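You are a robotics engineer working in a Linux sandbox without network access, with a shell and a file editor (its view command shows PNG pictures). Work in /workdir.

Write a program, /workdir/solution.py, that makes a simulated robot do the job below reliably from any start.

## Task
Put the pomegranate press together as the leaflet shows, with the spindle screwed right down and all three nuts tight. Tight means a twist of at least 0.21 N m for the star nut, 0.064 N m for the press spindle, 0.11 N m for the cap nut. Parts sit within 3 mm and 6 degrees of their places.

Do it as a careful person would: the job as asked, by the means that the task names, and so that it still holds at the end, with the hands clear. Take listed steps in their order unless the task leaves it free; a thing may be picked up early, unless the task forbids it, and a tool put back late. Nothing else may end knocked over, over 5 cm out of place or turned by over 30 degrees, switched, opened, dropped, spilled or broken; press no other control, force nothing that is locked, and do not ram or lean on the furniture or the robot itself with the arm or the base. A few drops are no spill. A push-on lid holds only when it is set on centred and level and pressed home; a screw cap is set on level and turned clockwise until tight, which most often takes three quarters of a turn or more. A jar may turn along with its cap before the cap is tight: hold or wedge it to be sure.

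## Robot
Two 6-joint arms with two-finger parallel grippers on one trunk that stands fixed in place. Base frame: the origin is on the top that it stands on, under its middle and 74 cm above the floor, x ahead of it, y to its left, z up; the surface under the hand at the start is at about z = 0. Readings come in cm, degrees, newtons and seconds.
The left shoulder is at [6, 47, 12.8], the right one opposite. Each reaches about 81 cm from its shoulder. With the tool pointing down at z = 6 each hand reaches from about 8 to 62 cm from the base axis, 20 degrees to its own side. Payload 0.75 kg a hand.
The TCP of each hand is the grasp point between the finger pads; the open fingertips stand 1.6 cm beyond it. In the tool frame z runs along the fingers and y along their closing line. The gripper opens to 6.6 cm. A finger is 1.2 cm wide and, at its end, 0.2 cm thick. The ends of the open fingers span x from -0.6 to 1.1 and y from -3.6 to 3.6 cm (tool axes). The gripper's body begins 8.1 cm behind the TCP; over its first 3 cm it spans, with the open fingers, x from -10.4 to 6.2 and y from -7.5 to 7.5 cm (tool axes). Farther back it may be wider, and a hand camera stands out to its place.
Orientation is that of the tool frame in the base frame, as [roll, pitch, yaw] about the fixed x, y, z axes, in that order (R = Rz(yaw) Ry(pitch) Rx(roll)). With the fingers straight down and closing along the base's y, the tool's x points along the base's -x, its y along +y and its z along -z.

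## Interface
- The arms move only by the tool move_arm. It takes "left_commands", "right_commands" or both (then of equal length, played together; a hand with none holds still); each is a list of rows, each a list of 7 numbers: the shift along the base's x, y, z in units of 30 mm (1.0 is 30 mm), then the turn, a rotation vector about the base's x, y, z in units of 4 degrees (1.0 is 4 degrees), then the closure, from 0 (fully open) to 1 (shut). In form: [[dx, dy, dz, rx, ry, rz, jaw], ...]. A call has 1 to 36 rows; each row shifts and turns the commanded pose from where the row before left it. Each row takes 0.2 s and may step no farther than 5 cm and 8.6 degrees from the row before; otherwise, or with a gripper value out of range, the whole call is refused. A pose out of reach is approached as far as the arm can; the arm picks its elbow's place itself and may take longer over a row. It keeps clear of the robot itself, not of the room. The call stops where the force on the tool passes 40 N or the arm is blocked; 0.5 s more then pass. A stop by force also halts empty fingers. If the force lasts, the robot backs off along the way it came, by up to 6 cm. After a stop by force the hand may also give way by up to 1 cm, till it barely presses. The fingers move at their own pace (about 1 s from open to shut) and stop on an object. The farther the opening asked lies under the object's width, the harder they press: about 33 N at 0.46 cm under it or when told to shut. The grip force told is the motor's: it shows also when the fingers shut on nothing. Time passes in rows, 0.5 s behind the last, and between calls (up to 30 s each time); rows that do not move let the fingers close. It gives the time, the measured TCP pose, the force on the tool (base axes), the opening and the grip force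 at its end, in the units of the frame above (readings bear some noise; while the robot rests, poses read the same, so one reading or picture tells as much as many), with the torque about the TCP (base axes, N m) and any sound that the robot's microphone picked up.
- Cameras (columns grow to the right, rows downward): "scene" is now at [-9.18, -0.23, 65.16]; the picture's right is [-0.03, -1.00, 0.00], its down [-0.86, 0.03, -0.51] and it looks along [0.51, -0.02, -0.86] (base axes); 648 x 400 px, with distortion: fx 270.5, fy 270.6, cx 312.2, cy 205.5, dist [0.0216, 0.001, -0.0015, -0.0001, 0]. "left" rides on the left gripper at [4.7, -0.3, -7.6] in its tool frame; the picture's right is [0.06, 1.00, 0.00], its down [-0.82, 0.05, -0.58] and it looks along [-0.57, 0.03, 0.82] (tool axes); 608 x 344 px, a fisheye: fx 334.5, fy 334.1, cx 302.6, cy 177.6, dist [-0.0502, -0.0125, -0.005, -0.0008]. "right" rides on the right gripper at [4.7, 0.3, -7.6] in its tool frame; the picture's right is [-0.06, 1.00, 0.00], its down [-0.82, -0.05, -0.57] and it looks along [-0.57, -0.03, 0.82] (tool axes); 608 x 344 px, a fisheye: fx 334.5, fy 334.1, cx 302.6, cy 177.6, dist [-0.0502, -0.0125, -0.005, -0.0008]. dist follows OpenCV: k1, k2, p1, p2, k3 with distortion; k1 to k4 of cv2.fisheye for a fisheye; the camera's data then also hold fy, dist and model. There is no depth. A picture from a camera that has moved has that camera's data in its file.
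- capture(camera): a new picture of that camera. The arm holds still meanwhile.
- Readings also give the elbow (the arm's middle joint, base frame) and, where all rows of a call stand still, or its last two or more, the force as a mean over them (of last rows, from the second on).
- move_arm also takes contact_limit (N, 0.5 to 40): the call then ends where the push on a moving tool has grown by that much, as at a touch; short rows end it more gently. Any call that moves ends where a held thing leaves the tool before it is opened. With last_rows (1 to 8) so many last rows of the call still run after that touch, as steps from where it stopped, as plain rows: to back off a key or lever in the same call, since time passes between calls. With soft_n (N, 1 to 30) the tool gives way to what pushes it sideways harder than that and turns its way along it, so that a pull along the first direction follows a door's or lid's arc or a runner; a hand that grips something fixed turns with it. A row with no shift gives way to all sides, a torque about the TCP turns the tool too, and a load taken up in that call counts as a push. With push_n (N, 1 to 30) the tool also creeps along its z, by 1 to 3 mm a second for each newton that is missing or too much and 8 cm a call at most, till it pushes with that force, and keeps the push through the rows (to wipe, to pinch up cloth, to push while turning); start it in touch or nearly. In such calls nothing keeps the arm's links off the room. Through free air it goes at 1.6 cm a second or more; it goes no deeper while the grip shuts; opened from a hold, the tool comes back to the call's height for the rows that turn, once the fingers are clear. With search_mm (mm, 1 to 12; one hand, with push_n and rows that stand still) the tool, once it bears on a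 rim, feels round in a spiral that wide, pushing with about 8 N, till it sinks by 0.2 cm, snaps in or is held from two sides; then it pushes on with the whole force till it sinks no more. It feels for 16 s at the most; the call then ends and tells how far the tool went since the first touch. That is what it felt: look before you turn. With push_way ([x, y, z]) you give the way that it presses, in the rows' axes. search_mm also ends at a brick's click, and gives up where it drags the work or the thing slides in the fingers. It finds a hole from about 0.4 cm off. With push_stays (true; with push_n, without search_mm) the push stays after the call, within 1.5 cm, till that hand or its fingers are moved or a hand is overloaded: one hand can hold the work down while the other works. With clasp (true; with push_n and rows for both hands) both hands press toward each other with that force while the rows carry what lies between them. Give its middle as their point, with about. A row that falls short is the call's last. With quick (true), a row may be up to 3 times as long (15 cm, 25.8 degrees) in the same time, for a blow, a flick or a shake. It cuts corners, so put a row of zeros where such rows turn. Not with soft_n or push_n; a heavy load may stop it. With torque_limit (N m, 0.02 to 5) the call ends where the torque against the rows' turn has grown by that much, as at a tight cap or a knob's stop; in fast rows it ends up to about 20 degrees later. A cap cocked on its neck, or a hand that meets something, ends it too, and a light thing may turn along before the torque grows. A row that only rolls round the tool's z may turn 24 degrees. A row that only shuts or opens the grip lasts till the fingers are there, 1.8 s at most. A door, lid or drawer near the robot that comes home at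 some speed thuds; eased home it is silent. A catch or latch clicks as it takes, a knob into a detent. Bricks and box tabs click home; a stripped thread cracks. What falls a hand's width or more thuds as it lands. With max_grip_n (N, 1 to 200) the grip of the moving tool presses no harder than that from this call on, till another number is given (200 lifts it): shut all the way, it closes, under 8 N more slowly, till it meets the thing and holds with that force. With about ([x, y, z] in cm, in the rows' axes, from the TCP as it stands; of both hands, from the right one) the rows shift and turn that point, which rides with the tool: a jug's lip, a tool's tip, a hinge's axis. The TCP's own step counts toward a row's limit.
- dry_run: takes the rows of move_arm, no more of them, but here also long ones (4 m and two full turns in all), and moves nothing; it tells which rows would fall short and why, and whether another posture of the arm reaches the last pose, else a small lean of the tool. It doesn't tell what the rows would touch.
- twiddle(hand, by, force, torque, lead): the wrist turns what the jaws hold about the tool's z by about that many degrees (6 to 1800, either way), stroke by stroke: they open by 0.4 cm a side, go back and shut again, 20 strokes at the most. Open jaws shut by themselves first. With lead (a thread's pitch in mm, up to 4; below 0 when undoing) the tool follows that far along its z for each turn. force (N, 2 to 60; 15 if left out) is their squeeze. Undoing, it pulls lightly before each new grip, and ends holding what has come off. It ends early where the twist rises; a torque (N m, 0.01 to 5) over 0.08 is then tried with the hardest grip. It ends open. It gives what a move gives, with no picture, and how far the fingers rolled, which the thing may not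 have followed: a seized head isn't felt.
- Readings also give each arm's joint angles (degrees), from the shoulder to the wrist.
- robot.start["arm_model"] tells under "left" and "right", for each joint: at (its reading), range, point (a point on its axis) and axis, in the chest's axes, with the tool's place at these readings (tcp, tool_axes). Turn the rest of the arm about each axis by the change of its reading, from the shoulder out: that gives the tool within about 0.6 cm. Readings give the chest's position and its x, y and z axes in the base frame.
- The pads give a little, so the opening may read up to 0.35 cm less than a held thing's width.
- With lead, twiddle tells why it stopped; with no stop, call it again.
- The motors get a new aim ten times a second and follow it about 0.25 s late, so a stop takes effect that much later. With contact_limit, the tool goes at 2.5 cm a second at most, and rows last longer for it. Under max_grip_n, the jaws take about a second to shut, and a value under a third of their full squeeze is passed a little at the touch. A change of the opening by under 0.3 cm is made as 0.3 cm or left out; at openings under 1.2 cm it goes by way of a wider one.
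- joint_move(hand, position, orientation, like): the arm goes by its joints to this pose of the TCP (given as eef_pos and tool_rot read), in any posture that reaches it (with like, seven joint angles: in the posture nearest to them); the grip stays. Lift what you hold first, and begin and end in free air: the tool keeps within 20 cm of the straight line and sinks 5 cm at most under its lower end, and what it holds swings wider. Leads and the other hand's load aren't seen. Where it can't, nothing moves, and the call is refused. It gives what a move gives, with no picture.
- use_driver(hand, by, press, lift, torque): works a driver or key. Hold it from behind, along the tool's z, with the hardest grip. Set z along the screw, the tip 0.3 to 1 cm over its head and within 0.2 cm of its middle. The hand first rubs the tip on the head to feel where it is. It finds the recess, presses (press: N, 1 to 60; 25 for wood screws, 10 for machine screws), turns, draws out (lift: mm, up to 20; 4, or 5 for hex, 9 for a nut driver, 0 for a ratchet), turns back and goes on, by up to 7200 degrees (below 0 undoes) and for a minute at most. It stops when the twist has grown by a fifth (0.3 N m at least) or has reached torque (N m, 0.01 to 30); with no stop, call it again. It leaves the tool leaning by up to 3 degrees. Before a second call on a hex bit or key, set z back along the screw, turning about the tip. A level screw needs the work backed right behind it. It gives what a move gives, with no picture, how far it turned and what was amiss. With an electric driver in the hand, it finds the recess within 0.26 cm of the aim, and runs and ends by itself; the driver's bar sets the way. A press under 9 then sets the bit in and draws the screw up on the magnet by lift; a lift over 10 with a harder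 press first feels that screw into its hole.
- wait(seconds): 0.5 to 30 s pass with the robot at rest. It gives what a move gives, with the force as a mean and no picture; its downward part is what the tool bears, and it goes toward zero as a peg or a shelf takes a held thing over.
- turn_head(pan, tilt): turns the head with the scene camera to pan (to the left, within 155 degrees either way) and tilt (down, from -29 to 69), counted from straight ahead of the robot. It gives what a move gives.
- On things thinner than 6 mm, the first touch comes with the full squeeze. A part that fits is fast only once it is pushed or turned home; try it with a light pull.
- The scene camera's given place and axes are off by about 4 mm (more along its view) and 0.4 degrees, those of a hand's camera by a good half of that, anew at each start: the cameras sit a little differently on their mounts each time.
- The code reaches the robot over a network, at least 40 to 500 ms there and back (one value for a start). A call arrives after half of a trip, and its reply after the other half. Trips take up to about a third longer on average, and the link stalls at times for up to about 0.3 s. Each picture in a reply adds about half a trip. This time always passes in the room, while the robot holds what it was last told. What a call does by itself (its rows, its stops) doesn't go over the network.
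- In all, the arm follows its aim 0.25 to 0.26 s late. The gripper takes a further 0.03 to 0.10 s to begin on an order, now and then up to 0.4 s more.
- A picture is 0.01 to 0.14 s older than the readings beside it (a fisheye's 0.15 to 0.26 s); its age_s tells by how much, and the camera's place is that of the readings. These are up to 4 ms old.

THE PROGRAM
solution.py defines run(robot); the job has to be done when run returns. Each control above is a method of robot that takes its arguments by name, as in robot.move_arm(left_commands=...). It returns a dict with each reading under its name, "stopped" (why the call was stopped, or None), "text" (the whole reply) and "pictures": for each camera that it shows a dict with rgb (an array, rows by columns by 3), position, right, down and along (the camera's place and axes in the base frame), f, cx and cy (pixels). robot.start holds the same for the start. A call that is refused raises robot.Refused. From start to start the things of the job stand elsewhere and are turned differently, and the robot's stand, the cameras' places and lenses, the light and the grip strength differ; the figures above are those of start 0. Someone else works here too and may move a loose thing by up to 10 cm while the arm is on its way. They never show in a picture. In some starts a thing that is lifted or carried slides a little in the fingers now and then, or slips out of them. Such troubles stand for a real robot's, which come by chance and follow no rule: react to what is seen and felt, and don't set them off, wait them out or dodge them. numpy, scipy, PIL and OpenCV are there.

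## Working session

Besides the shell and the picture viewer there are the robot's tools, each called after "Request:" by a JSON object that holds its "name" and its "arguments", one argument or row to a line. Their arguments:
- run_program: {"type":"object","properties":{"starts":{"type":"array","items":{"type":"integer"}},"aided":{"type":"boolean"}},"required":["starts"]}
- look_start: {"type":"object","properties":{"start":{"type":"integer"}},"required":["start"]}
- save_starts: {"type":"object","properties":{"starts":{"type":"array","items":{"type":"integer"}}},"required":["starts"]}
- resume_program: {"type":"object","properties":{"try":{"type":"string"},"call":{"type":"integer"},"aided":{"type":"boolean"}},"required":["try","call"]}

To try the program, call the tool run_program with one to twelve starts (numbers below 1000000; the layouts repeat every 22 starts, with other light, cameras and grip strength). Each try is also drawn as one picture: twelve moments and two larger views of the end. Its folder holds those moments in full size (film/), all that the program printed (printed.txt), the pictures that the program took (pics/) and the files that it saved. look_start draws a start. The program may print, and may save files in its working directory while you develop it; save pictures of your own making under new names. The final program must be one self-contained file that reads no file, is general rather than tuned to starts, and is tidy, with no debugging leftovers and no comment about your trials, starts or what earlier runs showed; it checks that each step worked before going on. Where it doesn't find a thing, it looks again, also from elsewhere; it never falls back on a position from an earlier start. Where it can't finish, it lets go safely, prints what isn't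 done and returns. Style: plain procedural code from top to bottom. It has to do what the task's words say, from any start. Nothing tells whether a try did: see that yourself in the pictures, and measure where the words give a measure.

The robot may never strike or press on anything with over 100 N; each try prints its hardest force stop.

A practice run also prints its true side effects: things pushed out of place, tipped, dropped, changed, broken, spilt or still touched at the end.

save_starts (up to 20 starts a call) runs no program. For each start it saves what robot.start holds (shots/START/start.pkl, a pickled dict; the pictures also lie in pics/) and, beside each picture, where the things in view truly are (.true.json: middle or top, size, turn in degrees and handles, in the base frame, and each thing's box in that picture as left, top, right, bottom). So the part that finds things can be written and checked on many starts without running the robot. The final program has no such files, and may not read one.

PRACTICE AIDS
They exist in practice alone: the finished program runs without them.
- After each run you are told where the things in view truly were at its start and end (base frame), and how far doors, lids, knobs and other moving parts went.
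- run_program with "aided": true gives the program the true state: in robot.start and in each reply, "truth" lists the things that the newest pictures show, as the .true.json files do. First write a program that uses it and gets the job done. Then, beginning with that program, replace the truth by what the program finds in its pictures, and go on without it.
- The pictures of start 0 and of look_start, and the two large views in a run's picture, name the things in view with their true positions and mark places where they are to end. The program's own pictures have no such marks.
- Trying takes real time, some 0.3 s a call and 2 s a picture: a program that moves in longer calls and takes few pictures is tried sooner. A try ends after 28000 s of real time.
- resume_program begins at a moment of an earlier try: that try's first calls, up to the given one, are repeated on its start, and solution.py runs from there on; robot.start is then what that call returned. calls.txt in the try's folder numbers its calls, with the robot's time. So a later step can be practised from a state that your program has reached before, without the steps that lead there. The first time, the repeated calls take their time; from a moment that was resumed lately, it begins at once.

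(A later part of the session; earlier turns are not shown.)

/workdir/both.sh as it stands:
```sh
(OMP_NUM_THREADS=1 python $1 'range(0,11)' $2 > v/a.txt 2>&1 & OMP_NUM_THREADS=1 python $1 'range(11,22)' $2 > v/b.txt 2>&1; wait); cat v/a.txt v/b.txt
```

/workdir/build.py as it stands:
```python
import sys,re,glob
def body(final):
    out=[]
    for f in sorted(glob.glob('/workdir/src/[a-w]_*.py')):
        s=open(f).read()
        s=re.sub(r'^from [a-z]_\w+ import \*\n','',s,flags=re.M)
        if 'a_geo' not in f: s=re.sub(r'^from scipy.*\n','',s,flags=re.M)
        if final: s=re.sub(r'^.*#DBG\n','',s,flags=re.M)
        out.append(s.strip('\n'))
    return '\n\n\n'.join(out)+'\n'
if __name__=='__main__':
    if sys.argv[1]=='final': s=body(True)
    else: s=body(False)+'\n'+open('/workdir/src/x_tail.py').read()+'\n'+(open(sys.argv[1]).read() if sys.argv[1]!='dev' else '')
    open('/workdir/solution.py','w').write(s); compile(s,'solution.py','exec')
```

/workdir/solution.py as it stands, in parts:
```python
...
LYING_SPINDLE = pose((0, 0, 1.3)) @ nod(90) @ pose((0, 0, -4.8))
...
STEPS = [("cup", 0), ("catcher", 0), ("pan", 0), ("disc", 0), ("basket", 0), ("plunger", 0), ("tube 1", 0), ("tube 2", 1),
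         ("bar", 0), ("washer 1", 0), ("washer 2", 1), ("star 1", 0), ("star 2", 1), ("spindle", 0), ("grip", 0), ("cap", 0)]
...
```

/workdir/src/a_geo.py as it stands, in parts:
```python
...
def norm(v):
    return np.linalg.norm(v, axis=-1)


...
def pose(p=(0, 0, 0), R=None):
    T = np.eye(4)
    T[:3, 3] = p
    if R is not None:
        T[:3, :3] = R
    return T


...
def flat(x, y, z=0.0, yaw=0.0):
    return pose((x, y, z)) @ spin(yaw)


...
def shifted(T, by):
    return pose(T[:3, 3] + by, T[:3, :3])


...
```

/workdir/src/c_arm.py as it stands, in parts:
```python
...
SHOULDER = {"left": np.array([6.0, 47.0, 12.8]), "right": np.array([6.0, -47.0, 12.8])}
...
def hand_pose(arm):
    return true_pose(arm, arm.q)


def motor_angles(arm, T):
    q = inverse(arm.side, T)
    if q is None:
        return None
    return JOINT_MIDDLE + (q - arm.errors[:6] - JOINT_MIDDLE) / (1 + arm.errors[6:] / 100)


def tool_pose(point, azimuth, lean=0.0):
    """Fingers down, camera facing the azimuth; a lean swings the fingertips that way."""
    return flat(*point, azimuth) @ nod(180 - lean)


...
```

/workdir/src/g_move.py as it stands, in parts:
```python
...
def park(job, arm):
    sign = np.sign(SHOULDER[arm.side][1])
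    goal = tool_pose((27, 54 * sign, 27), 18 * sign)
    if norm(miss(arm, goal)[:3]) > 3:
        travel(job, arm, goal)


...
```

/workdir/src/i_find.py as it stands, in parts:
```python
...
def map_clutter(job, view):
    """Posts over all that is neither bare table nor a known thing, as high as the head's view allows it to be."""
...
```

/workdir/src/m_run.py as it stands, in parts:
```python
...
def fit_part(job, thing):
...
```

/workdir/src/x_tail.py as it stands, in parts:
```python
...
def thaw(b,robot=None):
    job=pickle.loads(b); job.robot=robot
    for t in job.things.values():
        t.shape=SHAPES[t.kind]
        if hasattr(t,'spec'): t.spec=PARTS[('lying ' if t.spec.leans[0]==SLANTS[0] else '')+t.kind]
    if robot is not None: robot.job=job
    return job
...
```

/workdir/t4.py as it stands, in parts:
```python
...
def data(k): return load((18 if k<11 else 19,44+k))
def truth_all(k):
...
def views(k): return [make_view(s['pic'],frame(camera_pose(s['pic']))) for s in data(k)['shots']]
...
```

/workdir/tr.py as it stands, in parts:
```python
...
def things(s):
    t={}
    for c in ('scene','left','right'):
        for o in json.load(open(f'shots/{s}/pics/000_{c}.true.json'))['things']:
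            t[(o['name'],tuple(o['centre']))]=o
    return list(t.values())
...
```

```bash
cd /workdir && cat > ghost.py <<'E'
import sys,time,io,contextlib,traceback
exec(open('rp.py').read())
import t4
def upd(arm): arm.hand.T=hand_pose(arm)
ROWS=[0]
def follow(job,arm,path,free=True,**o): arm.q=np.array(path[-1]); upd(arm); ROWS[0]+=len(path)+8; return True
def set_gap(job,arm,gap,force=200): arm.jaw=1-gap/6.6; arm.gap=gap if gap else job.cur.spec.width-.05; ROWS[0]+=10
def relax(job,arm): ROWS[0]+=5
def regain_aim(job,arm): pass
def roll(job,arm,d,rate=23,**o): arm.q[5]+=d; upd(arm); return 'torque_limit' not in o
def hand_view(job,arm): ROWS[0]+=10
def measure_held(*a): return .5
def measure_holder(*a): return .5
def follow_base(*a): return .5
def measure_loose(*a): ROWS[0]+=10
def measure_seated(job,arm,thing,*a): return .5,np.zeros(3)
def calibrate_mount(*a): pass
def calibrate_arm(job,arm,*a): arm.calibrated=True
def tighten(*a): return True
def look_round(job): [park(job,a) for a in job.arms.values()]
def truly(*a): return ''
def debug_truth(*a): pass
def mark(*a): pass
for k in eval(sys.argv[1]):
    job=thaw(open(f'v/job{k}.pkl','rb').read()); T=t4.truth_all(k); sh=(T['base']-job.things['base'].T)[:3,3]*(1,1,0); job.reply={h+n:[0,0,0] for h in ('left','right') for n in('_force','_ft_torque','_finger_force')}; job.reply['stopped']=None
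    for n,th in job.things.items():
        if n=='spindle':
            o=[o for o in t4.tr.things(k)+[o for s in t4.data(k)['shots'] for o in s['truth']] if o['name']=='press spindle'][0]
            th.T=flat(*o['centre'][:2],.8) if o['tilt']<20 else flat(*o['centre'][:2],o['centre'][2]-1.3,o['yaw']-90)@pose((.7,0,0))@LYING_SPINDLE
            th.T=shifted(th.T,-sh); th.seen=True
        if not th.seen:
            c=[X for m,X in T.items() if m.split()[0]==th.kind]; o=job.things['star 1'].T
            th.T=shifted(flat(*max(c,key=lambda X:norm((X-o)[:3,3]))[:2,3]),-sh); th.seen=True
    map_clutter(job,t4.views(k)[0])
    job.arms['right'].calibrated=True; out=[]; ROWS[0]=0; t0=time.time()
    for a in job.arms.values(): a.aim_known=True
    for n in STEPS:
        th=job.cur=job.things[n]; f=io.StringIO(); err=''
        with contextlib.redirect_stdout(f):
            try: fit_part(job,th)
            except Trouble as e:
                err=f'!!{e} [{traceback.extract_tb(e.__traceback__)[-2].name}]'; th.T=flat(*th.spec.seats[th.number]) if hasattr(th,'spec') and n!='spindle' else flat(0,0,13.7); th.parent=job.things['base']
                for a in job.arms.values(): a.load=None; a.q=motor_angles(a,tool_pose((27,54*np.sign(SHOULDER[a.side][1]),27),0)); upd(a)
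        L=f.getvalue().split('\n'); g=[l.split()[1] for l in L if l.startswith('  grasp')]; h=[l.split()[1][0]+l.split()[2] for l in L if l.startswith('  handover')]
        if h or err or min(map(float,g+['9']))<1: out.append(f"{n} {' '.join(g+h)} {err}")
        if 'dragged' in f.getvalue(): out.append('DRAG')
    print(k,round(time.time()-t0),ROWS[0]//5,out,flush=True)
E
sh both.sh ghost.py
```

```text
0 8 1023 ["pan -9 l-9 !!the pan can't be taken [fit_part]", 'plunger -9 l2.0 ', "spindle -9 r-9 !!the spindle can't be taken [fit_part]"]
1 9 1188 ['pan -0.3 l2.64 ', 'disc -9 l2.41 ', "spindle -9 r-9 !!the spindle can't be taken [fit_part]"]
2 8 1206 []
3 8 1109 ['plunger -9 l2.0 ', "spindle -9 r-9 !!the spindle can't be taken [fit_part]"]
4 9 1176 ['pan -9 l1.97 !!no free way to a pose [approach]']
5 8 1030 ['pan -1.12 l2.4 ', 'plunger 2.0 !!no free way to a pose [look_closely]', "spindle -9 r-9 !!the spindle can't be taken [fit_part]"]
6 9 1240 ['pan -1.07 l2.88 ']
Traceback (most recent call last):
  File "/workdir/ghost.py", line 40, in <module>
    try: fit_part(job,th)
         ~~~~~~~~^^^^^^^^
  File "<string>", line 2080, in fit_part
  File "<string>", line 1970, in draw_base_near
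  File "/workdir/ghost.py", line 7, in set_gap
    def set_gap(job,arm,gap,force=200): arm.jaw=1-gap/6.6; arm.gap=gap if gap else job.cur.spec.width-.05; ROWS[0]+=10
                                                                                   ^^^^^^^^^^^^
AttributeError: 'types.SimpleNamespace' object has no attribute 'spec'
11 7 1017 ['pan -9 l2.88 ', "star 1 -9 r-9 !!the star 1 can't be taken [fit_part]", "spindle -9 r-9 !!the spindle can't be taken [fit_part]"]
Traceback (most recent call last):
  File "/workdir/ghost.py", line 40, in <module>
    try: fit_part(job,th)
         ~~~~~~~~^^^^^^^^
  File "<string>", line 2080, in fit_part
  File "<string>", line 1970, in draw_base_near
  File "/workdir/ghost.py", line 7, in set_gap
    def set_gap(job,arm,gap,force=200): arm.jaw=1-gap/6.6; arm.gap=gap if gap else job.cur.spec.width-.05; ROWS[0]+=10
                                                                                   ^^^^^^^^^^^^
AttributeError: 'types.SimpleNamespace' object has no attribute 'spec'
```

```bash
cd /workdir && ls && wc -l src/*.py && cat ghost.py && cat both.sh && cat build.py
```

```text
both.sh
build.py
dv.py
e1.py
e2.py
e3.py
e4.py
ed.py
fits
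fm.py
ghost.py
mont.py
mt.py
old
pics
plot.py
rp.py
runs
shots
solution.py
src
stack.py
start0
t1.py
t2.py
t3.py
t4.py
t5.py
t6.py
t_base.py
t_err.py
t_err2.py
t_fing.py
t_lag.py
t_p1.py
t_p2.py
t_parts.py
t_plan.py
tr.py
v
   148 src/a_geo.py
   119 src/b_solid.py
    66 src/c_arm.py
   149 src/d_fit.py
   165 src/e_parts.py
   154 src/f_room.py
   188 src/g_move.py
   149 src/h_look.py
   301 src/i_find.py
   175 src/j_take.py
   233 src/k_put.py
   125 src/l_move.py
   155 src/m_run.py
    89 src/x_bot.py
    93 src/x_cal.py
    12 src/x_cam.py
    46 src/x_dev.py
    33 src/x_kin.py
    90 src/x_tail.py
    33 src/x_view.py
  2523 total
import sys,time,io,contextlib,traceback
exec(open('rp.py').read())
import t4
def upd(arm): arm.hand.T=hand_pose(arm)
ROWS=[0]
def follow(job,arm,path,free=True,**o): arm.q=np.array(path[-1]); upd(arm); ROWS[0]+=len(path)+8; return True
def set_gap(job,arm,gap,force=200): arm.jaw=1-gap/6.6; arm.gap=gap if gap else job.cur.spec.width-.05; ROWS[0]+=10
def relax(job,arm): ROWS[0]+=5
def regain_aim(job,arm): pass
def roll(job,arm,d,rate=23,**o): arm.q[5]+=d; upd(arm); return 'torque_limit' not in o
def hand_view(job,arm): ROWS[0]+=10
def measure_held(*a): return .5
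def measure_holder(*a): return .5
def follow_base(*a): return .5
def measure_loose(*a): ROWS[0]+=10
def measure_seated(job,arm,thing,*a): return .5,np.zeros(3)
def calibrate_mount(*a): pass
def calibrate_arm(job,arm,*a): arm.calibrated=True
def tighten(*a): return True
def look_round(job): [park(job,a) for a in job.arms.values()]
def truly(*a): return ''
def debug_truth(*a): pass
def mark(*a): pass
for k in eval(sys.argv[1]):
    job=thaw(open(f'v/job{k}.pkl','rb').read()); T=t4.truth_all(k); sh=(T['base']-job.things['base'].T)[:3,3]*(1,1,0); job.reply={h+n:[0,0,0] for h in ('left','right') for n in('_force','_ft_torque','_finger_force')}; job.reply['stopped']=None
    for n,th in job.things.items():
        if n=='spindle':
            o=[o for o in t4.tr.things(k)+[o for s in t4.data(k)['shots'] for o in s['truth']] if o['name']=='press spindle'][0]
            th.T=flat(*o['centre'][:2],.8) if o['tilt']<20 else flat(*o['centre'][:2],o['centre'][2]-1.3,o['yaw']-90)@pose((.7,0,0))@LYING_SPINDLE
            th.T=shifted(th.T,-sh); th.seen=True
        if not th.seen:
            c=[X for m,X in T.items() if m.split()[0]==th.kind]; o=job.things['star 1'].T
            th.T=shifted(flat(*max(c,key=lambda X:norm((X-o)[:3,3]))[:2,3]),-sh); th.seen=True
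    map_clutter(job,t4.views(k)[0])
    job.arms['right'].calibrated=True; out=[]; ROWS[0]=0; t0=time.time()
    for a in job.arms.values(): a.aim_known=True
    for n in STEPS:
        th=job.cur=job.things[n]; f=io.StringIO(); err=''
        with contextlib.redirect_stdout(f):
            try: fit_part(job,th)
            except Trouble as e:
                err=f'!!{e} [{traceback.extract_tb(e.__traceback__)[-2].name}]'; th.T=flat(*th.spec.seats[th.number]) if hasattr(th,'spec') and n!='spindle' else flat(0,0,13.7); th.parent=job.things['base']
                for a in job.arms.values(): a.load=None; a.q=motor_angles(a,tool_pose((27,54*np.sign(SHOULDER[a.side][1]),27),0)); upd(a)
        L=f.getvalue().split('\n'); g=[l.split()[1] for l in L if l.startswith('  grasp')]; h=[l.split()[1][0]+l.split()[2] for l in L if l.startswith('  handover')]
        if h or err or min(map(float,g+['9']))<1: out.append(f"{n} {' '.join(g+h)} {err}")
        if 'dragged' in f.getvalue(): out.append('DRAG')
    print(k,round(time.time()-t0),ROWS[0]//5,out,flush=True)
(OMP_NUM_THREADS=1 python $1 'range(0,11)' $2 > v/a.txt 2>&1 & OMP_NUM_THREADS=1 python $1 'range(11,22)' $2 > v/b.txt 2>&1; wait); cat v/a.txt v/b.txt
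import sys,re,glob
def body(final):
    out=[]
    for f in sorted(glob.glob('/workdir/src/[a-w]_*.py')):
        s=open(f).read()
        s=re.sub(r'^from [a-z]_\w+ import \*\n','',s,flags=re.M)
        if 'a_geo' not in f: s=re.sub(r'^from scipy.*\n','',s,flags=re.M)
        if final: s=re.sub(r'^.*#DBG\n','',s,flags=re.M)
        out.append(s.strip('\n'))
    return '\n\n\n'.join(out)+'\n'
if __name__=='__main__':
    if sys.argv[1]=='final': s=body(True)
    else: s=body(False)+'\n'+open('/workdir/src/x_tail.py').read()+'\n'+(open(sys.argv[1]).read() if sys.argv[1]!='dev' else '')
    open('/workdir/solution.py','w').write(s); compile(s,'solution.py','exec')
```

```bash
cd /workdir && cat src/a_geo.py src/b_solid.py src/c_arm.py
```

```text
import itertools
from types import SimpleNamespace as Record

import cv2
import numpy as np
from scipy.ndimage import binary_fill_holes, maximum_filter
from scipy.optimize import least_squares, linear_sum_assignment
from scipy.spatial import ConvexHull
from scipy.spatial.transform import Rotation

# ---------------------------------------------------------------- poses (cm, degrees, 4 x 4 matrices)

UP = np.array([0.0, 0.0, 1.0])


def norm(v):
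    return np.linalg.norm(v, axis=-1)


def unit(v):
    v = np.asarray(v, float)
    return v / np.maximum(norm(v), 1e-9)[..., None]


def rot(vector):
    return Rotation.from_rotvec(vector, degrees=True).as_matrix()


def rotvec(R):
    return Rotation.from_matrix(R[:3, :3]).as_rotvec(degrees=True)


def pose(p=(0, 0, 0), R=None):
    T = np.eye(4)
    T[:3, 3] = p
    if R is not None:
        T[:3, :3] = R
    return T


def spin(degrees):
    c, s = np.cos(np.radians(degrees)), np.sin(np.radians(degrees))
    return np.array([[c, -s, 0, 0], [s, c, 0, 0], [0, 0, 1, 0], [0, 0, 0, 1.0]])


def flat(x, y, z=0.0, yaw=0.0):
    return pose((x, y, z)) @ spin(yaw)


def inv(T):
    return pose(-T[:3, :3].T @ T[:3, 3], T[:3, :3].T)


def apply(T, points):
    return np.asarray(points, float) @ T[:3, :3].T + T[:3, 3]


def shifted(T, by):
    return pose(T[:3, 3] + by, T[:3, :3])


def raised(T, height):
    return shifted(T, UP * height)


def as_six(T):
    return np.r_[T[:3, 3], rotvec(T)]


def from_six(six):
    return pose(six[:3], rot(six[3:]))


def bearing(v):
    return float(np.degrees(np.arctan2(v[1], v[0])))


def yaw_of(T):
    return bearing(T[:3, 0])


def tilt_of(T):
    return float(np.degrees(np.arccos(np.clip(T[2, 2], -1, 1))))


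def wrap(degrees, period=360.0):
    return (degrees + period / 2) % period - period / 2


def circle(radius, count, at=(0, 0)):
    a = np.arange(count) * 2 * np.pi / count
    return np.c_[np.cos(a), np.sin(a)] * np.reshape(radius, (-1, 1)) + at


# ---------------------------------------------------------------- cameras


def lens_of(picture):
    return Record(f=np.array([picture["f"], picture.get("fy", picture["f"])]),
                  c=np.array([picture["cx"], picture["cy"]]), dist=np.asarray(picture["dist"], float),
                  fisheye=picture["model"] == "fisheye", size=np.array(picture["rgb"].shape[1::-1]))


def camera_pose(picture):
    axes = np.array([picture["right"], picture["down"], picture["along"]], float).T
    return pose(picture["position"], Rotation.from_matrix(axes).as_matrix())


def project(lens, points):
    """Pixels of points given in the camera's own axes."""
    x, y, z = points[..., 0], points[..., 1], points[..., 2]
    k = lens.dist
    if lens.fisheye:
        r = np.maximum(np.hypot(x, y), 1e-9)
        a = np.minimum(np.arctan2(r, z), 1.35)
        a2 = a * a
        s = a * (1 + a2 * (k[0] + a2 * (k[1] + a2 * (k[2] + a2 * k[3])))) / r
        return np.stack([x * s, y * s], -1) * lens.f + lens.c
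    z = np.maximum(z, 1e-3)
    x, y = np.clip(x / z, -3, 3), np.clip(y / z, -3, 3)
    r2 = x * x + y * y
    s = 1 + r2 * (k[0] + r2 * (k[1] + r2 * k[4]))
    return np.stack([x * s + 2 * k[2] * x * y + k[3] * (r2 + 2 * x * x),
                     y * s + k[2] * (r2 + 2 * y * y) + 2 * k[3] * x * y], -1) * lens.f + lens.c


def pixel_rays(lens, pixels):
    """Unit rays through pixels, in the camera's own axes."""
    K = np.array([[lens.f[0], 0, lens.c[0]], [0, lens.f[1], lens.c[1]], [0, 0, 1]])
    pixels = np.asarray(pixels, float).reshape(-1, 1, 2)
    undistort = cv2.fisheye.undistortPoints if lens.fisheye else cv2.undistortPoints
    xy = undistort(pixels, K, lens.dist).reshape(-1, 2)
    return unit(np.c_[xy, np.ones(len(xy))])


def in_picture(lens, pixels, margin=3):
    inside = np.all((pixels > margin) & (pixels < lens.size - 1 - margin), axis=-1)
    if lens.fisheye:
        inside &= norm(pixels - lens.c) < 0.94 * lens.f[0]
    return inside


def sample(image, pixels):
    flat_pixels = pixels.reshape(-1, 2).astype(np.float32)
    count = len(flat_pixels)
    grid = np.resize(flat_pixels, (count // 1024 + 1, 1024, 2))
    values = cv2.remap(image, grid, None, cv2.INTER_LINEAR, borderMode=cv2.BORDER_REPLICATE)
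    return values.reshape((-1,) + image.shape[2:])[:count].reshape(pixels.shape[:-1] + image.shape[2:])
from a_geo import *
# ---------------------------------------------------------------- shapes: edges to look for and solids that hide them


def new_shape():
    return Record(points=np.zeros((0, 3)), tangents=np.zeros((0, 3)), curves=np.zeros(0, int),
                  sides=[], skins=np.zeros((0, 6)), hulls=[], corners=np.zeros((0, 3)))


def add_curve(shape, points, tangents):
    shape.curves = np.r_[shape.curves, np.full(len(points), shape.curves.max(initial=-1) + 1)]
    shape.points = np.r_[shape.points, points]
    shape.tangents = np.r_[shape.tangents, unit(tangents)]


def add_ring(shape, radius, z, at=(0, 0), count=48):
    xy = circle(1.0, count)
    add_curve(shape, np.c_[xy * radius + at, np.full(count, z)], np.c_[-xy[:, 1], xy[:, 0], np.zeros(count)])


def add_line(shape, a, b, count=8):
    a, b = np.asarray(a, float), np.asarray(b, float)
    t = (np.arange(count)[:, None] + 1) / (count + 1)
    add_curve(shape, a + (b - a) * t, np.tile(b - a, (count, 1)))


def add_loop(shape, outline, z):
    along = np.roll(outline, -1, 0) - np.roll(outline, 1, 0)
    add_curve(shape, np.c_[outline, np.full(len(outline), z)], np.c_[along, np.zeros(len(outline))])


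def add_side(shape, r0, z0, r1, z1, at=(0, 0), count=8):
    """A round wall, which shows as two outlines that depend on where it is seen from."""
    shape.sides.append((at[0], at[1], r0, z0, r1, z1, count))


def add_lathe(shape, profile, at=(0, 0)):
    skins = [(at[0], at[1], *a, *b) for a, b in zip(profile, profile[1:])]
    shape.skins = np.r_[shape.skins, skins]
    shape.corners = np.vstack([shape.corners] + [np.c_[circle(r, 12, at), np.full(12, z)] for r, z in profile])


def add_hull(shape, corners):
    corners = np.asarray(corners, float)
    shape.hulls.append(np.unique(ConvexHull(corners).equations.round(5), axis=0))
    shape.corners = np.r_[shape.corners, corners]


def box(x, y, z):
    return np.array([(a, b, c) for a in x for b in y for c in z], float)


def add_block(shape, x, y, z, counts=(8, 8), foot=False):
    """A box with the edges of its top, and of its foot if asked."""
    add_hull(shape, box(x, y, z))
    for height in z[::-1] if foot else z[1:]:
        for k in (0, 1):
            if counts[0]:
                add_line(shape, (x[0], y[k], height), (x[1], y[k], height), counts[0])
            if counts[1]:
                add_line(shape, (x[k], y[0], height), (x[k], y[1], height), counts[1])


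def edges_seen_from(shape, eye):
    """Points, tangents and curve numbers of the shape's edges and outlines, in its own axes."""
    points, tangents, curves = [shape.points], [shape.tangents], [shape.curves]
    for k, (cx, cy, r0, z0, r1, z1, count) in enumerate(shape.sides):
        away = eye[:2] - (cx, cy)
        reach = r0 + (r1 - r0) * (eye[2] - z0) / (z1 - z0)
        ratio = reach / max(norm(away), 1e-6)
        half = np.arccos(np.clip(ratio, -1, 1))
        t = (np.arange(count)[:, None] + 0.5) / count
        for sign in (-1, 1):
            a = np.arctan2(away[1], away[0]) + sign * half
            low = np.array([cx + r0 * np.cos(a), cy + r0 * np.sin(a), z0])
            high = np.array([cx + r1 * np.cos(a), cy + r1 * np.sin(a), z1])
            points.append(low + (high - low) * t)
            tangents.append(np.tile(unit(high - low) * (abs(ratio) < 0.9), (count, 1)))
            curves.append(np.full(count, 100 + 2 * k + (sign > 0)))
    return np.vstack(points), np.vstack(tangents), np.concatenate(curves)


def first_hit(shape, eye, rays):
    """How far along each ray (in lengths of that ray) the shape is first met; inf where it is missed."""
    hit = np.full(len(rays), np.inf)
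    if not len(shape.corners):
        return hit
    middle = (shape.corners.max(0) + shape.corners.min(0)) / 2
    near = norm(np.cross(unit(rays), middle - eye)) < norm(shape.corners - middle).max() + 0.1
    d = rays[near]
    if not len(d):
        return hit
    best = np.full(len(d), np.inf)
    with np.errstate(divide="ignore", invalid="ignore"):
        if len(shape.skins):
            cx, cy, r0, z0, r1, z1 = shape.skins.T
            level = np.abs(z1 - z0) < 1e-4
            ox, oy, dx, dy, dz = eye[0] - cx, eye[1] - cy, d[:, :1], d[:, 1:2], d[:, 2:]
            t = (z0 - eye[2]) / dz
            r = np.hypot(ox + t * dx, oy + t * dy)
            met = level & (t > 0) & ((r - r0) * (r - r1) <= 0)
            best = np.where(met, t, np.inf).min(1)
            slope = np.where(level, 0, (r1 - r0) / (z1 - z0))
            re = r0 + slope * (eye[2] - z0)
            a = dx * dx + dy * dy - (slope * dz) ** 2
            b = ox * dx + oy * dy - re * slope * dz
            root = np.sqrt(b * b - a * (ox * ox + oy * oy - re * re))
            for t in ((-b - root) / a, (-b + root) / a):
                z = eye[2] + t * dz
                met = ~level & (t > 0) & ((z - z0) * (z - z1) <= 0)
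                best = np.minimum(best, np.where(met, t, np.inf).min(1))
        for planes in shape.hulls:
            rate = d @ planes[:, :3].T
            t = -(planes[:, :3] @ eye + planes[:, 3]) / rate
            enter = np.where(rate < 0, t, -np.inf).max(1)
            leave = np.where(rate >= 0, t, np.inf).min(1)
            best = np.minimum(best, np.where((enter < leave) & (enter > 0), enter, np.inf))
    hit[near] = best
    return hit
from a_geo import *
# ---------------------------------------------------------------- arm geometry

UPPER_ARM, FOREARM, WRIST_TO_TCP, CRANK = 30.594, 30.0, 19.97, 11.25
SHOULDER = {"left": np.array([6.0, 47.0, 12.8]), "right": np.array([6.0, -47.0, 12.8])}
JOINT_LOW = np.array([-165.0, -98, 5, -120, 6, -170])
JOINT_HIGH = np.array([165.0, 66, 172, 120, 123.5, 170])
JOINT_MIDDLE = np.array([0.0, 0, 90, 0, 85, 0])


def nod(degrees):
    c, s = np.cos(np.radians(degrees)), np.sin(np.radians(degrees))
    return np.array([[c, 0, s, 0], [0, 1, 0, 0], [-s, 0, c, 0], [0, 0, 0, 1.0]])


def arm_links(side, q):
    """Frames of the upper arm, the forearm and the tool."""
    upper = pose(SHOULDER[side]) @ spin(q[0]) @ nod(q[1] + CRANK)
    fore = upper @ pose(UP * UPPER_ARM) @ nod(q[2] - CRANK)
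    return upper, fore, fore @ pose(UP * FOREARM) @ spin(q[3]) @ nod(q[4]) @ spin(q[5]) @ pose(UP * WRIST_TO_TCP)


def forward(side, q):
    return arm_links(side, q)[2]


def inverse(side, T):
    """Joint angles with the elbow up, or None where the wrist does not reach."""
    wrist = T[:3, 3] - T[:3, 2] * WRIST_TO_TCP - SHOULDER[side]
    cosine = (wrist @ wrist - UPPER_ARM ** 2 - FOREARM ** 2) / (2 * UPPER_ARM * FOREARM)
    if abs(cosine) > 1:
        return None
    bend = np.arccos(cosine)
    rise = np.arctan2(norm(wrist[:2]), wrist[2]) - np.arctan2(FOREARM * np.sin(bend), UPPER_ARM + FOREARM * cosine)
    waist, rise, bend = bearing(wrist), np.degrees(rise), np.degrees(bend)
    M = (spin(waist) @ nod(rise + bend)).T @ T
    return np.array([waist, rise - CRANK, bend + CRANK, bearing(M[:2, 2]), tilt_of(M), bearing((-M[2, 0], M[2, 1]))])


def within_limits(q, margin=0.0):
    return q is not None and bool(np.all(q > JOINT_LOW + margin) and np.all(q < JOINT_HIGH - margin))


def true_pose(arm, q):
    """Where the tool really is at these motor angles."""
    return forward(arm.side, q + arm.errors[:6] + arm.errors[6:] * (q - JOINT_MIDDLE) / 100)


def hand_pose(arm):
    return true_pose(arm, arm.q)


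def motor_angles(arm, T):
    q = inverse(arm.side, T)
    if q is None:
        return None
    return JOINT_MIDDLE + (q - arm.errors[:6] - JOINT_MIDDLE) / (1 + arm.errors[6:] / 100)


def tool_pose(point, azimuth, lean=0.0):
    """Fingers down, camera facing the azimuth; a lean swings the fingertips that way."""
    return flat(*point, azimuth) @ nod(180 - lean)


def read_pose(reply, side):
    return pose(reply[side + "_eef_pos"], Rotation.from_euler("xyz", reply[side + "_tool_rot"], degrees=True).as_matrix())
```

```bash
cd /workdir && cat src/d_fit.py src/e_parts.py
```

```text
from b_solid import *
# ---------------------------------------------------------------- fitting shapes to pictures

GAMMA = 2.2


def frame(T, sigma=(0, 0, 0, 0, 0, 0), parent=None, shape=None):
    """A rigid frame on its parent. A fit may move it by about sigma (cm and degrees, in its own axes)."""
    return Record(T=T.copy(), prior=T.copy(), sigma=np.array(sigma, float), parent=parent, shape=shape,
                  covariance=None)


def world(f):
    return f.T if f.parent is None else world(f.parent) @ f.T


def chain(f):
    return [] if f is None else [f] + chain(f.parent)


def make_view(picture, camera):
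    """A picture prepared for edge search, taken from the frame camera."""
    rgb = picture["rgb"].astype(np.float32)
    light = cv2.GaussianBlur((rgb + 6) ** GAMMA, (0, 0), 0.7)
    return Record(lens=lens_of(picture), rgb=rgb, light=light, camera=camera, blockers=[], mask=None)


def pixels_of(view, points):
    return project(view.lens, apply(inv(world(view.camera)), points))


def unhidden(view, points, solids, slack=0.07):
    eye = world(view.camera)[:3, 3]
    rays = points - eye
    free = np.ones(len(points), bool)
    limit = 1 - slack / norm(rays)
    for solid in solids:
        back = inv(world(solid))
        free &= first_hit(solid.shape, apply(back, eye), rays @ back[:3, :3].T) > limit
    return free


def visible_edges(view, body, solids):
    """The edges of a body that this view shows: own points, pixels and normals in the picture."""
    T = world(body)
    points, tangents, curves = edges_seen_from(body.shape, apply(inv(T), world(view.camera)[:3, 3]))
    placed = apply(T, points)
    pixels = pixels_of(view, placed)
    along = pixels_of(view, placed + 0.01 * tangents @ T[:3, :3].T) - pixels
    scale = view.lens.f[0] / norm(placed - world(view.camera)[:3, 3])
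    keep = in_picture(view.lens, pixels) & (norm(along) > 0.0015 * scale)
    if view.mask is not None:
        keep &= sample(view.mask, pixels) < 0.05
    index = np.flatnonzero(keep)
    index = index[unhidden(view, placed[index], solids + view.blockers)]
    return Record(view=view, body=body, index=index, points=points[index], pixels=pixels[index],
                  normals=unit(along[index])[:, ::-1] * (1, -1), curves=curves[index], total=len(points))


def edge_profiles(edges, reach):
    """Strength of the change in colour across each edge, at half-pixel steps along its normal."""
    steps = np.arange(-reach - 1, reach + 1.01, 0.5)
    n = edges.normals[:, None, None]
    grid = (edges.pixels[:, None, None] + n * steps[:, None, None]
            + n[..., ::-1] * (1, -1) * np.array([-1.2, 0, 1.2])[:, None])
    light = sample(edges.view.light, grid).mean(2)
    level = cv2.GaussianBlur(light, (41, 1), 7)[:, 1:-2] if reach > 4 else light.mean(1, keepdims=True)
    strength = norm((light[:, 3:] - light[:, :-3]) * level ** (0.5 / GAMMA - 1)) * 3.3 / GAMMA
    if edges.view.mask is not None:
        strength *= sample(edges.view.mask, grid[:, 1:-2, 1]) < 0.3
    return steps[:-3] + 0.75, strength


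def find_edges(edges, reach):
    """Keeps the three best places along each normal where the picture has an edge."""
    steps, s = edge_profiles(edges, reach)
    left, mid, right = s[:, :-2], s[:, 1:-1], s[:, 2:]
    peaks = np.where((mid > left) & (mid >= right), mid, 0)
    order = np.argsort(-peaks * np.exp(-0.5 * (steps[1:-1] / reach) ** 2), axis=1)[:, :3]
    offset = steps[1:-1] + 0.25 * (right - left) / np.maximum(2 * mid - left - right, 1e-3)
    edges.offsets = np.take_along_axis(offset, order, 1)
    strength = np.take_along_axis(peaks, order, 1)
    edges.trust = np.clip((strength - 1.5) / (strength + 7.0), 0, 1)


def edge_errors(edges, tolerance):
    """Distance of each model edge from the picture's edges (pixels), its weight and its gradient."""
    placed = apply(world(edges.body), edges.points)
    probes = pixels_of(edges.view, placed + 0.01 * np.r_[np.zeros((1, 3)), np.eye(3)][:, None])
    across = ((probes - edges.pixels) * edges.normals).sum(-1)
    errors = across[0][:, None] - edges.offsets
    weights = edges.trust / (1 + (errors / tolerance) ** 2) ** 2
    best = weights.argmax(1)[:, None]
    return (placed, np.take_along_axis(errors, best, 1)[:, 0], np.take_along_axis(weights, best, 1)[:, 0],
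            (across[1:] - across[0]).T / 0.01)


def edge_jacobian(edges, placed, gradient, free):
    J = np.zeros((len(placed), 6 * len(free)))
    for k, f in enumerate(free):
        sign = any(f is g for g in chain(edges.body)) - any(f is g for g in chain(edges.view.camera))
        if sign:
            T = world(f)
            J[:, 6 * k:6 * k + 3] = sign * gradient @ T[:3, :3]
            J[:, 6 * k + 3:6 * k + 6] = sign * np.radians(np.cross(placed - T[:3, 3], gradient) @ T[:3, :3])
    return J


def fit(sights, reaches=(8, 4, 2.5, 2)):
    """Moves the free frames until the bodies' edges lie on the pictures' edges.

    sights is a list of (view, bodies to match, other solids that may hide them).
    """
    free = []
    for view, bodies, _ in sights:
        for f in chain(view.camera) + [g for body in bodies for g in chain(body)]:
            if f.sigma.any() and not any(f is g for g in free):
                free.append(f)
    sigma = np.maximum(np.concatenate([f.sigma for f in free]), 1e-5)
    for reach in reaches:
        found = [visible_edges(view, body, bodies + others) for view, bodies, others in sights for body in bodies]
        found = [edges for edges in found if len(edges.index)]
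        for edges in found:
            find_edges(edges, reach)
        for tolerance in reach * np.array([0.7, 0.5, 0.4]):
            H = np.diag(sigma ** -2.0)
            pull = H @ np.concatenate([as_six(inv(f.prior) @ f.T) for f in free])
            for edges in found:
                placed, errors, weights, gradient = edge_errors(edges, tolerance)
                J = edge_jacobian(edges, placed, gradient, free)
                weighted = J.T * weights / tolerance ** 2
                H += weighted @ J
                pull += weighted @ errors
            for f, step in zip(free, np.linalg.solve(H, -pull).reshape(-1, 6)):
                f.T = f.T @ from_six(step)
    covariance = np.linalg.inv(H)
    for k, f in enumerate(free):
        f.covariance = covariance[6 * k:6 * k + 6, 6 * k:6 * k + 6]


def agreement(view, bodies, solids):
    """How well the bodies' visible edges lie on edges of the picture, from 0 to 1."""
    weights = [np.zeros(3)]
    for body in bodies:
        edges = visible_edges(view, body, bodies + solids)
        if len(edges.index):
            find_edges(edges, 2)
            weights.append(edge_errors(edges, 1.5)[2])
    return float(np.concatenate(weights).mean())
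from b_solid import *
# ---------------------------------------------------------------- the parts of the press (cm, each standing on z = 0)

RODS, ROD_TOP = (-6.8, 6.8), 19.0
CUP_RING = (0.0, -8.4)
PEGS, RIDGES = (-10.5, -5.5), (5.3, 9.9)
RACK_PLACES = {"tube": [(x, 0, 0.8) for x in PEGS], "washer": [(x, 0, 1.57) for x in RIDGES], "spindle": [(0, 0, 0.8)]}
LEAFLET = np.array([15.2, 21.25, 26.3])


def rounded(corners, radius, bend=4, between=10):
    corners = np.array(corners, float)
    arcs = []
    for before, corner, after in zip(np.roll(corners, 1, 0), corners, np.roll(corners, -1, 0)):
        u, v = unit(before - corner), unit(after - corner)
        half = np.arccos(u @ v) / 2
        centre = corner + unit(u + v) * radius / np.sin(half)
        ends = corner + np.array([u, v]) * radius / np.tan(half) - centre
        arcs.append(centre + unit(np.linspace(*ends, bend)) * radius)
    return np.vstack([np.r_[a, np.linspace(a[-1], b[0], between + 2)[1:-1]] for a, b in zip(arcs, arcs[1:] + arcs[:1])])


def lobed(inner, outer, lobes, count):
    wave = (1 - np.cos(lobes * np.arange(count) * 2 * np.pi / count)) / 2
    return circle(inner + (outer - inner) * wave, count)


def turned(profile, rings, sides=()):
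    """A round part from its profile, its sharp rims (radius, z, points) and its walls (r0, z0, r1, z1, points)."""
    shape = new_shape()
    add_lathe(shape, profile)
    for radius, z, count in rings:
        add_ring(shape, radius, z, count=count)
    for *wall, count in sides:
        add_side(shape, *wall, count=count)
    shape.posts = [(0, 0, max(r for r, _ in profile), max(z for _, z in profile))]
    return shape


def base_shape():
    shape = turned([(3.4, 1.4), (2.5, 2.2), (2.5, 5.2), (3.2, 6.1), (3.2, 6.2), (0, 6.2)], [(3.2, 6.2, 48)])
    outline = rounded([(8.96, 5.1), (-8.96, 5.1), (-8.96, -3.98), (-3.58, -11.91), (3.58, -11.91), (8.96, -3.98)], 2.0)
    add_hull(shape, [(*xy, z) for xy in outline * 0.985 for z in (0, 1.28)])
    add_loop(shape, outline, 1.345)
    add_ring(shape, 2.6, 1.7, CUP_RING)
    shape.posts += [(0, -7.5, 5, 1.7)] + [(x, y, 5, 1.4) for x in (-4.6, 4.6) for y in (-3, 1.2)]
    for x in RODS:
        add_lathe(shape, [(1.3, 1.4), (1, 2.4), (1, 6.2), (0.39, 6.2), (0.39, 18.8), (0.27, ROD_TOP), (0, ROD_TOP)], (x, 0))
        add_ring(shape, 1, 6.21, (x, 0), 20)
        add_ring(shape, 0.27, ROD_TOP, (x, 0), 10)
        add_side(shape, 1, 2.7, 1, 6, (x, 0), 6)
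        add_side(shape, 0.395, 6.5, 0.395, 17.2, (x, 0), 24)
        add_side(shape, 0.4, 17.5, 0.4, 18.7, (x, 0), 6)
        shape.posts += [(x, 0, 1, 6.2), (x, 0, 0.4, ROD_TOP)]
    return shape


def pan_shape():
    shape = turned([(0, 0), (4.68, 0), (4.68, 1.6), (4.44, 1.6), (4.42, 0.42), (0.28, 0.42), (0.28, 1.25), (0, 1.25)],
                   [(4.68, 1.6, 64), (4.44, 1.6, 64), (4.32, 0.42, 48), (4.68, 0, 48), (0.18, 1.28, 8)],
                   [(4.68, 0, 4.68, 1.6, 4), (0.28, 0.42, 0.28, 1.1, 3)])
    for x in RODS:
        side = np.sign(x)
        add_block(shape, (4.55 * side, 8.2 * side), (-1.28, 1.28), (0, 0.42), (10, 8))
        add_ring(shape, 0.47, 0.42, (x, 0), 20)
        add_block(shape, (0.53 * side, 0.74 * side), (-4.7, -7.75), (0, 1.16), (0, 10))
        shape.posts.append((x, 0, 1.7, 0.45))
    shape.posts += [(0, -5.5, 1, 1.2), (0, -7, 1, 1.2)]
    return shape


def bar_shape():
    shape = new_shape()
    add_block(shape, (-8.2, 8.2), (-1.6, 1.6), (0, 1.8), (30, 6), foot=True)
    for x, radius in ((RODS[0], 0.475), (0, 0.68), (RODS[1], 0.475)):
        add_ring(shape, radius, 1.8, (x, 0), 20)
    shape.posts = [(x, 0, 1.8, 1.8) for x in np.linspace(-6.8, 6.8, 9)]
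    return shape


def rack_shape():
    shape = turned([(1.29, 0.8), (1.29, 3), (0.62, 3), (0.62, 0.8)], [(1.29, 3, 32), (0.62, 3, 20), (1.29, 0.8, 24)],
                   [(1.29, 0.8, 1.29, 3, 5)])
    add_block(shape, (-12.48, 11.48), (-2.99, 2.99), (0, 0.78), (36, 10), foot=True)
    for x in RIDGES:
        add_block(shape, (x - 0.36, x + 0.36), (-2.48, 2.48), (0.78, 1.57), (2, 10))
        shape.posts += [(x, y, 0.4, 1.6) for y in np.linspace(-2.2, 2.2, 7)]
    shape.posts += [(x, 0, 0.5, 3.6) for x in PEGS]
    shape.posts += [(x, y, 1.6, 0.8) for x in np.linspace(-11, 10, 12) for y in (-1.5, 1.5)]
    return shape


def star_shape():
    shape = turned([(0.89, 0), (0.89, 0.6), (1.26, 0.6), (1.26, 1.46), (1.1, 1.75), (0, 1.8)], [(0.89, 0, 20)])
    for z in (0.6, 1.46):
        add_loop(shape, lobed(1.29, 1.58, 6, 48), z)
    for angle in (30, 90, 150):
        add_hull(shape, apply(spin(angle), box((-1.5, 1.5), (-0.2, 0.2), (0.6, 1.44))))
    shape.posts = [(0, 0, 1.6, 1.8)]
    return shape


def square_edges(shape, half, z, count):
    corners = [(half, half, z), (-half, half, z), (-half, -half, z), (half, -half, z)]
    for a, b in zip(corners, corners[1:] + corners[:1]):
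        add_line(shape, a, b, count)


def grip_shape():
    shape = turned([(2.52, 0), (2.52, 1.2), (0, 1.2)], [])
    for z in (0, 1.2):
        add_loop(shape, lobed(2.68, 2.53, 12, 96), z)
    square_edges(shape, 0.4, 1.2, 5)
    shape.posts = [(0, 0, 2.8, 1.2)]
    return shape


def spindle_shape():
    shape = turned([(0, 0), (0.33, 0), (0.56, 0.7), (0.56, 3.8), (1.3, 3.8), (1.3, 5.8), (0.26, 5.8), (0.26, 8.1), (0, 8.2)],
                   [(0.33, 0, 10), (1.3, 3.8, 32), (1.3, 5.8, 32)],
                   [(0.33, 0, 0.52, 0.7, 3), (0.56, 0.8, 0.56, 3.8, 10), (1.3, 3.8, 1.3, 5.8, 8), (0.26, 7, 0.26, 8, 4)])
    add_hull(shape, box((-0.37, 0.37), (-0.37, 0.37), (5.8, 7)))
    square_edges(shape, 0.37, 7, 3)
    for x, y, _ in box((-0.37, 0.37), (-0.37, 0.37), (0,)):
        add_line(shape, (x, y, 5.8), (x, y, 7), 5)
    shape.posts = [(0, 0, 1.3, 5.8), (0, 0, 0.5, 8.2)]
    return shape


def leaflet_shape():
    """The leaflet leans back from its lower edge."""
    shape = new_shape()
    corners = [(0, -LEAFLET[1], 0), (0, LEAFLET[1], 0), LEAFLET, LEAFLET * (1, -1, 1)]
    add_hull(shape, corners + [LEAFLET * (1, 1, 0), LEAFLET * (1, -1, 0)])
    for a, b in zip(corners, corners[1:] + corners[:1]):
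        add_line(shape, a, b, 25)
    shape.posts = [(x, y, 3, 0.5) for x in (3, 8, 13) for y in np.linspace(-18.5, 18.5, 11)]
    return shape


SHAPES = {
    "leaflet": leaflet_shape(),
    "base": base_shape(),
    "rack": rack_shape(),
    "cup": turned([(0, 0), (2.36, 0), (2.36, 4), (2.1, 4), (2.05, 0.38), (0, 0.38)],
                  [(2.36, 4, 48), (2.1, 4, 48), (2.36, 0.05, 48), (2.0, 0.38, 32)], [(2.36, 0.3, 2.36, 3.7, 8)]),
    "catcher": turned([(0, 0), (1.7, 0), (1.9, 1.8), (2.71, 1.8), (2.71, 2), (1.82, 2), (1.52, 0.28), (0, 0.28)],
                      [(2.71, 2, 48), (1.82, 2, 48), (1.52, 0.28, 32)]),
    "pan": pan_shape(),
    "disc": turned([(0, 0), (2.72, 0), (2.72, 1.0), (2.6, 1.2), (0, 1.2)], [(2.72, 1.1, 64), (0.31, 1.2, 20), (2.7, 0, 32)]),
    "basket": turned([(3.07, 0), (3.07, 5.5), (2.84, 5.5), (2.84, 0)],
                     [(3.07, 5.5, 64), (2.84, 5.5, 64), (3.07, 0, 48), (2.84, 0, 48)], [(3.07, 0.3, 3.07, 5.2, 12)]),
    "plunger": turned([(0, 0), (2.72, 0), (2.72, 0.45), (0.8, 0.45), (0.8, 5.8), (0, 5.8)],
                      [(2.72, 0, 48), (2.72, 0.45, 48), (0.8, 5.8, 24)], [(0.8, 0.45, 0.8, 5.8, 12)]),
    "tube": turned([(0.8, 0), (0.8, 9.1), (0.47, 9.1)], [(0.8, 9.1, 28), (0.47, 9.1, 18), (0.8, 0, 20)],
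                   [(0.8, 0, 0.8, 9.1, 20)]),
    "bar": bar_shape(),
    "washer": turned([(0.44, 0), (0.8, 0), (0.8, 0.18), (0.44, 0.18)], [(0.8, 0.18, 28), (0.44, 0.18, 18), (0.8, 0, 28)]),
    "star": star_shape(),
    "spindle": spindle_shape(),
    "grip": grip_shape(),
    "cap": turned([(1.1, 0), (1.1, 1.16), (0.6, 1.62), (0, 1.8)], [(1.1, 0, 32), (1.1, 1.16, 32)], [(1.1, 0, 1.1, 1.16, 4)]),
}
ROUND = ("cup", "catcher", "disc", "basket", "plunger", "tube", "washer", "cap")
SHAPES["plunger"].posts = [(0, 0, 2.75, 0.5), (0, 0, 0.8, 5.8)]
```

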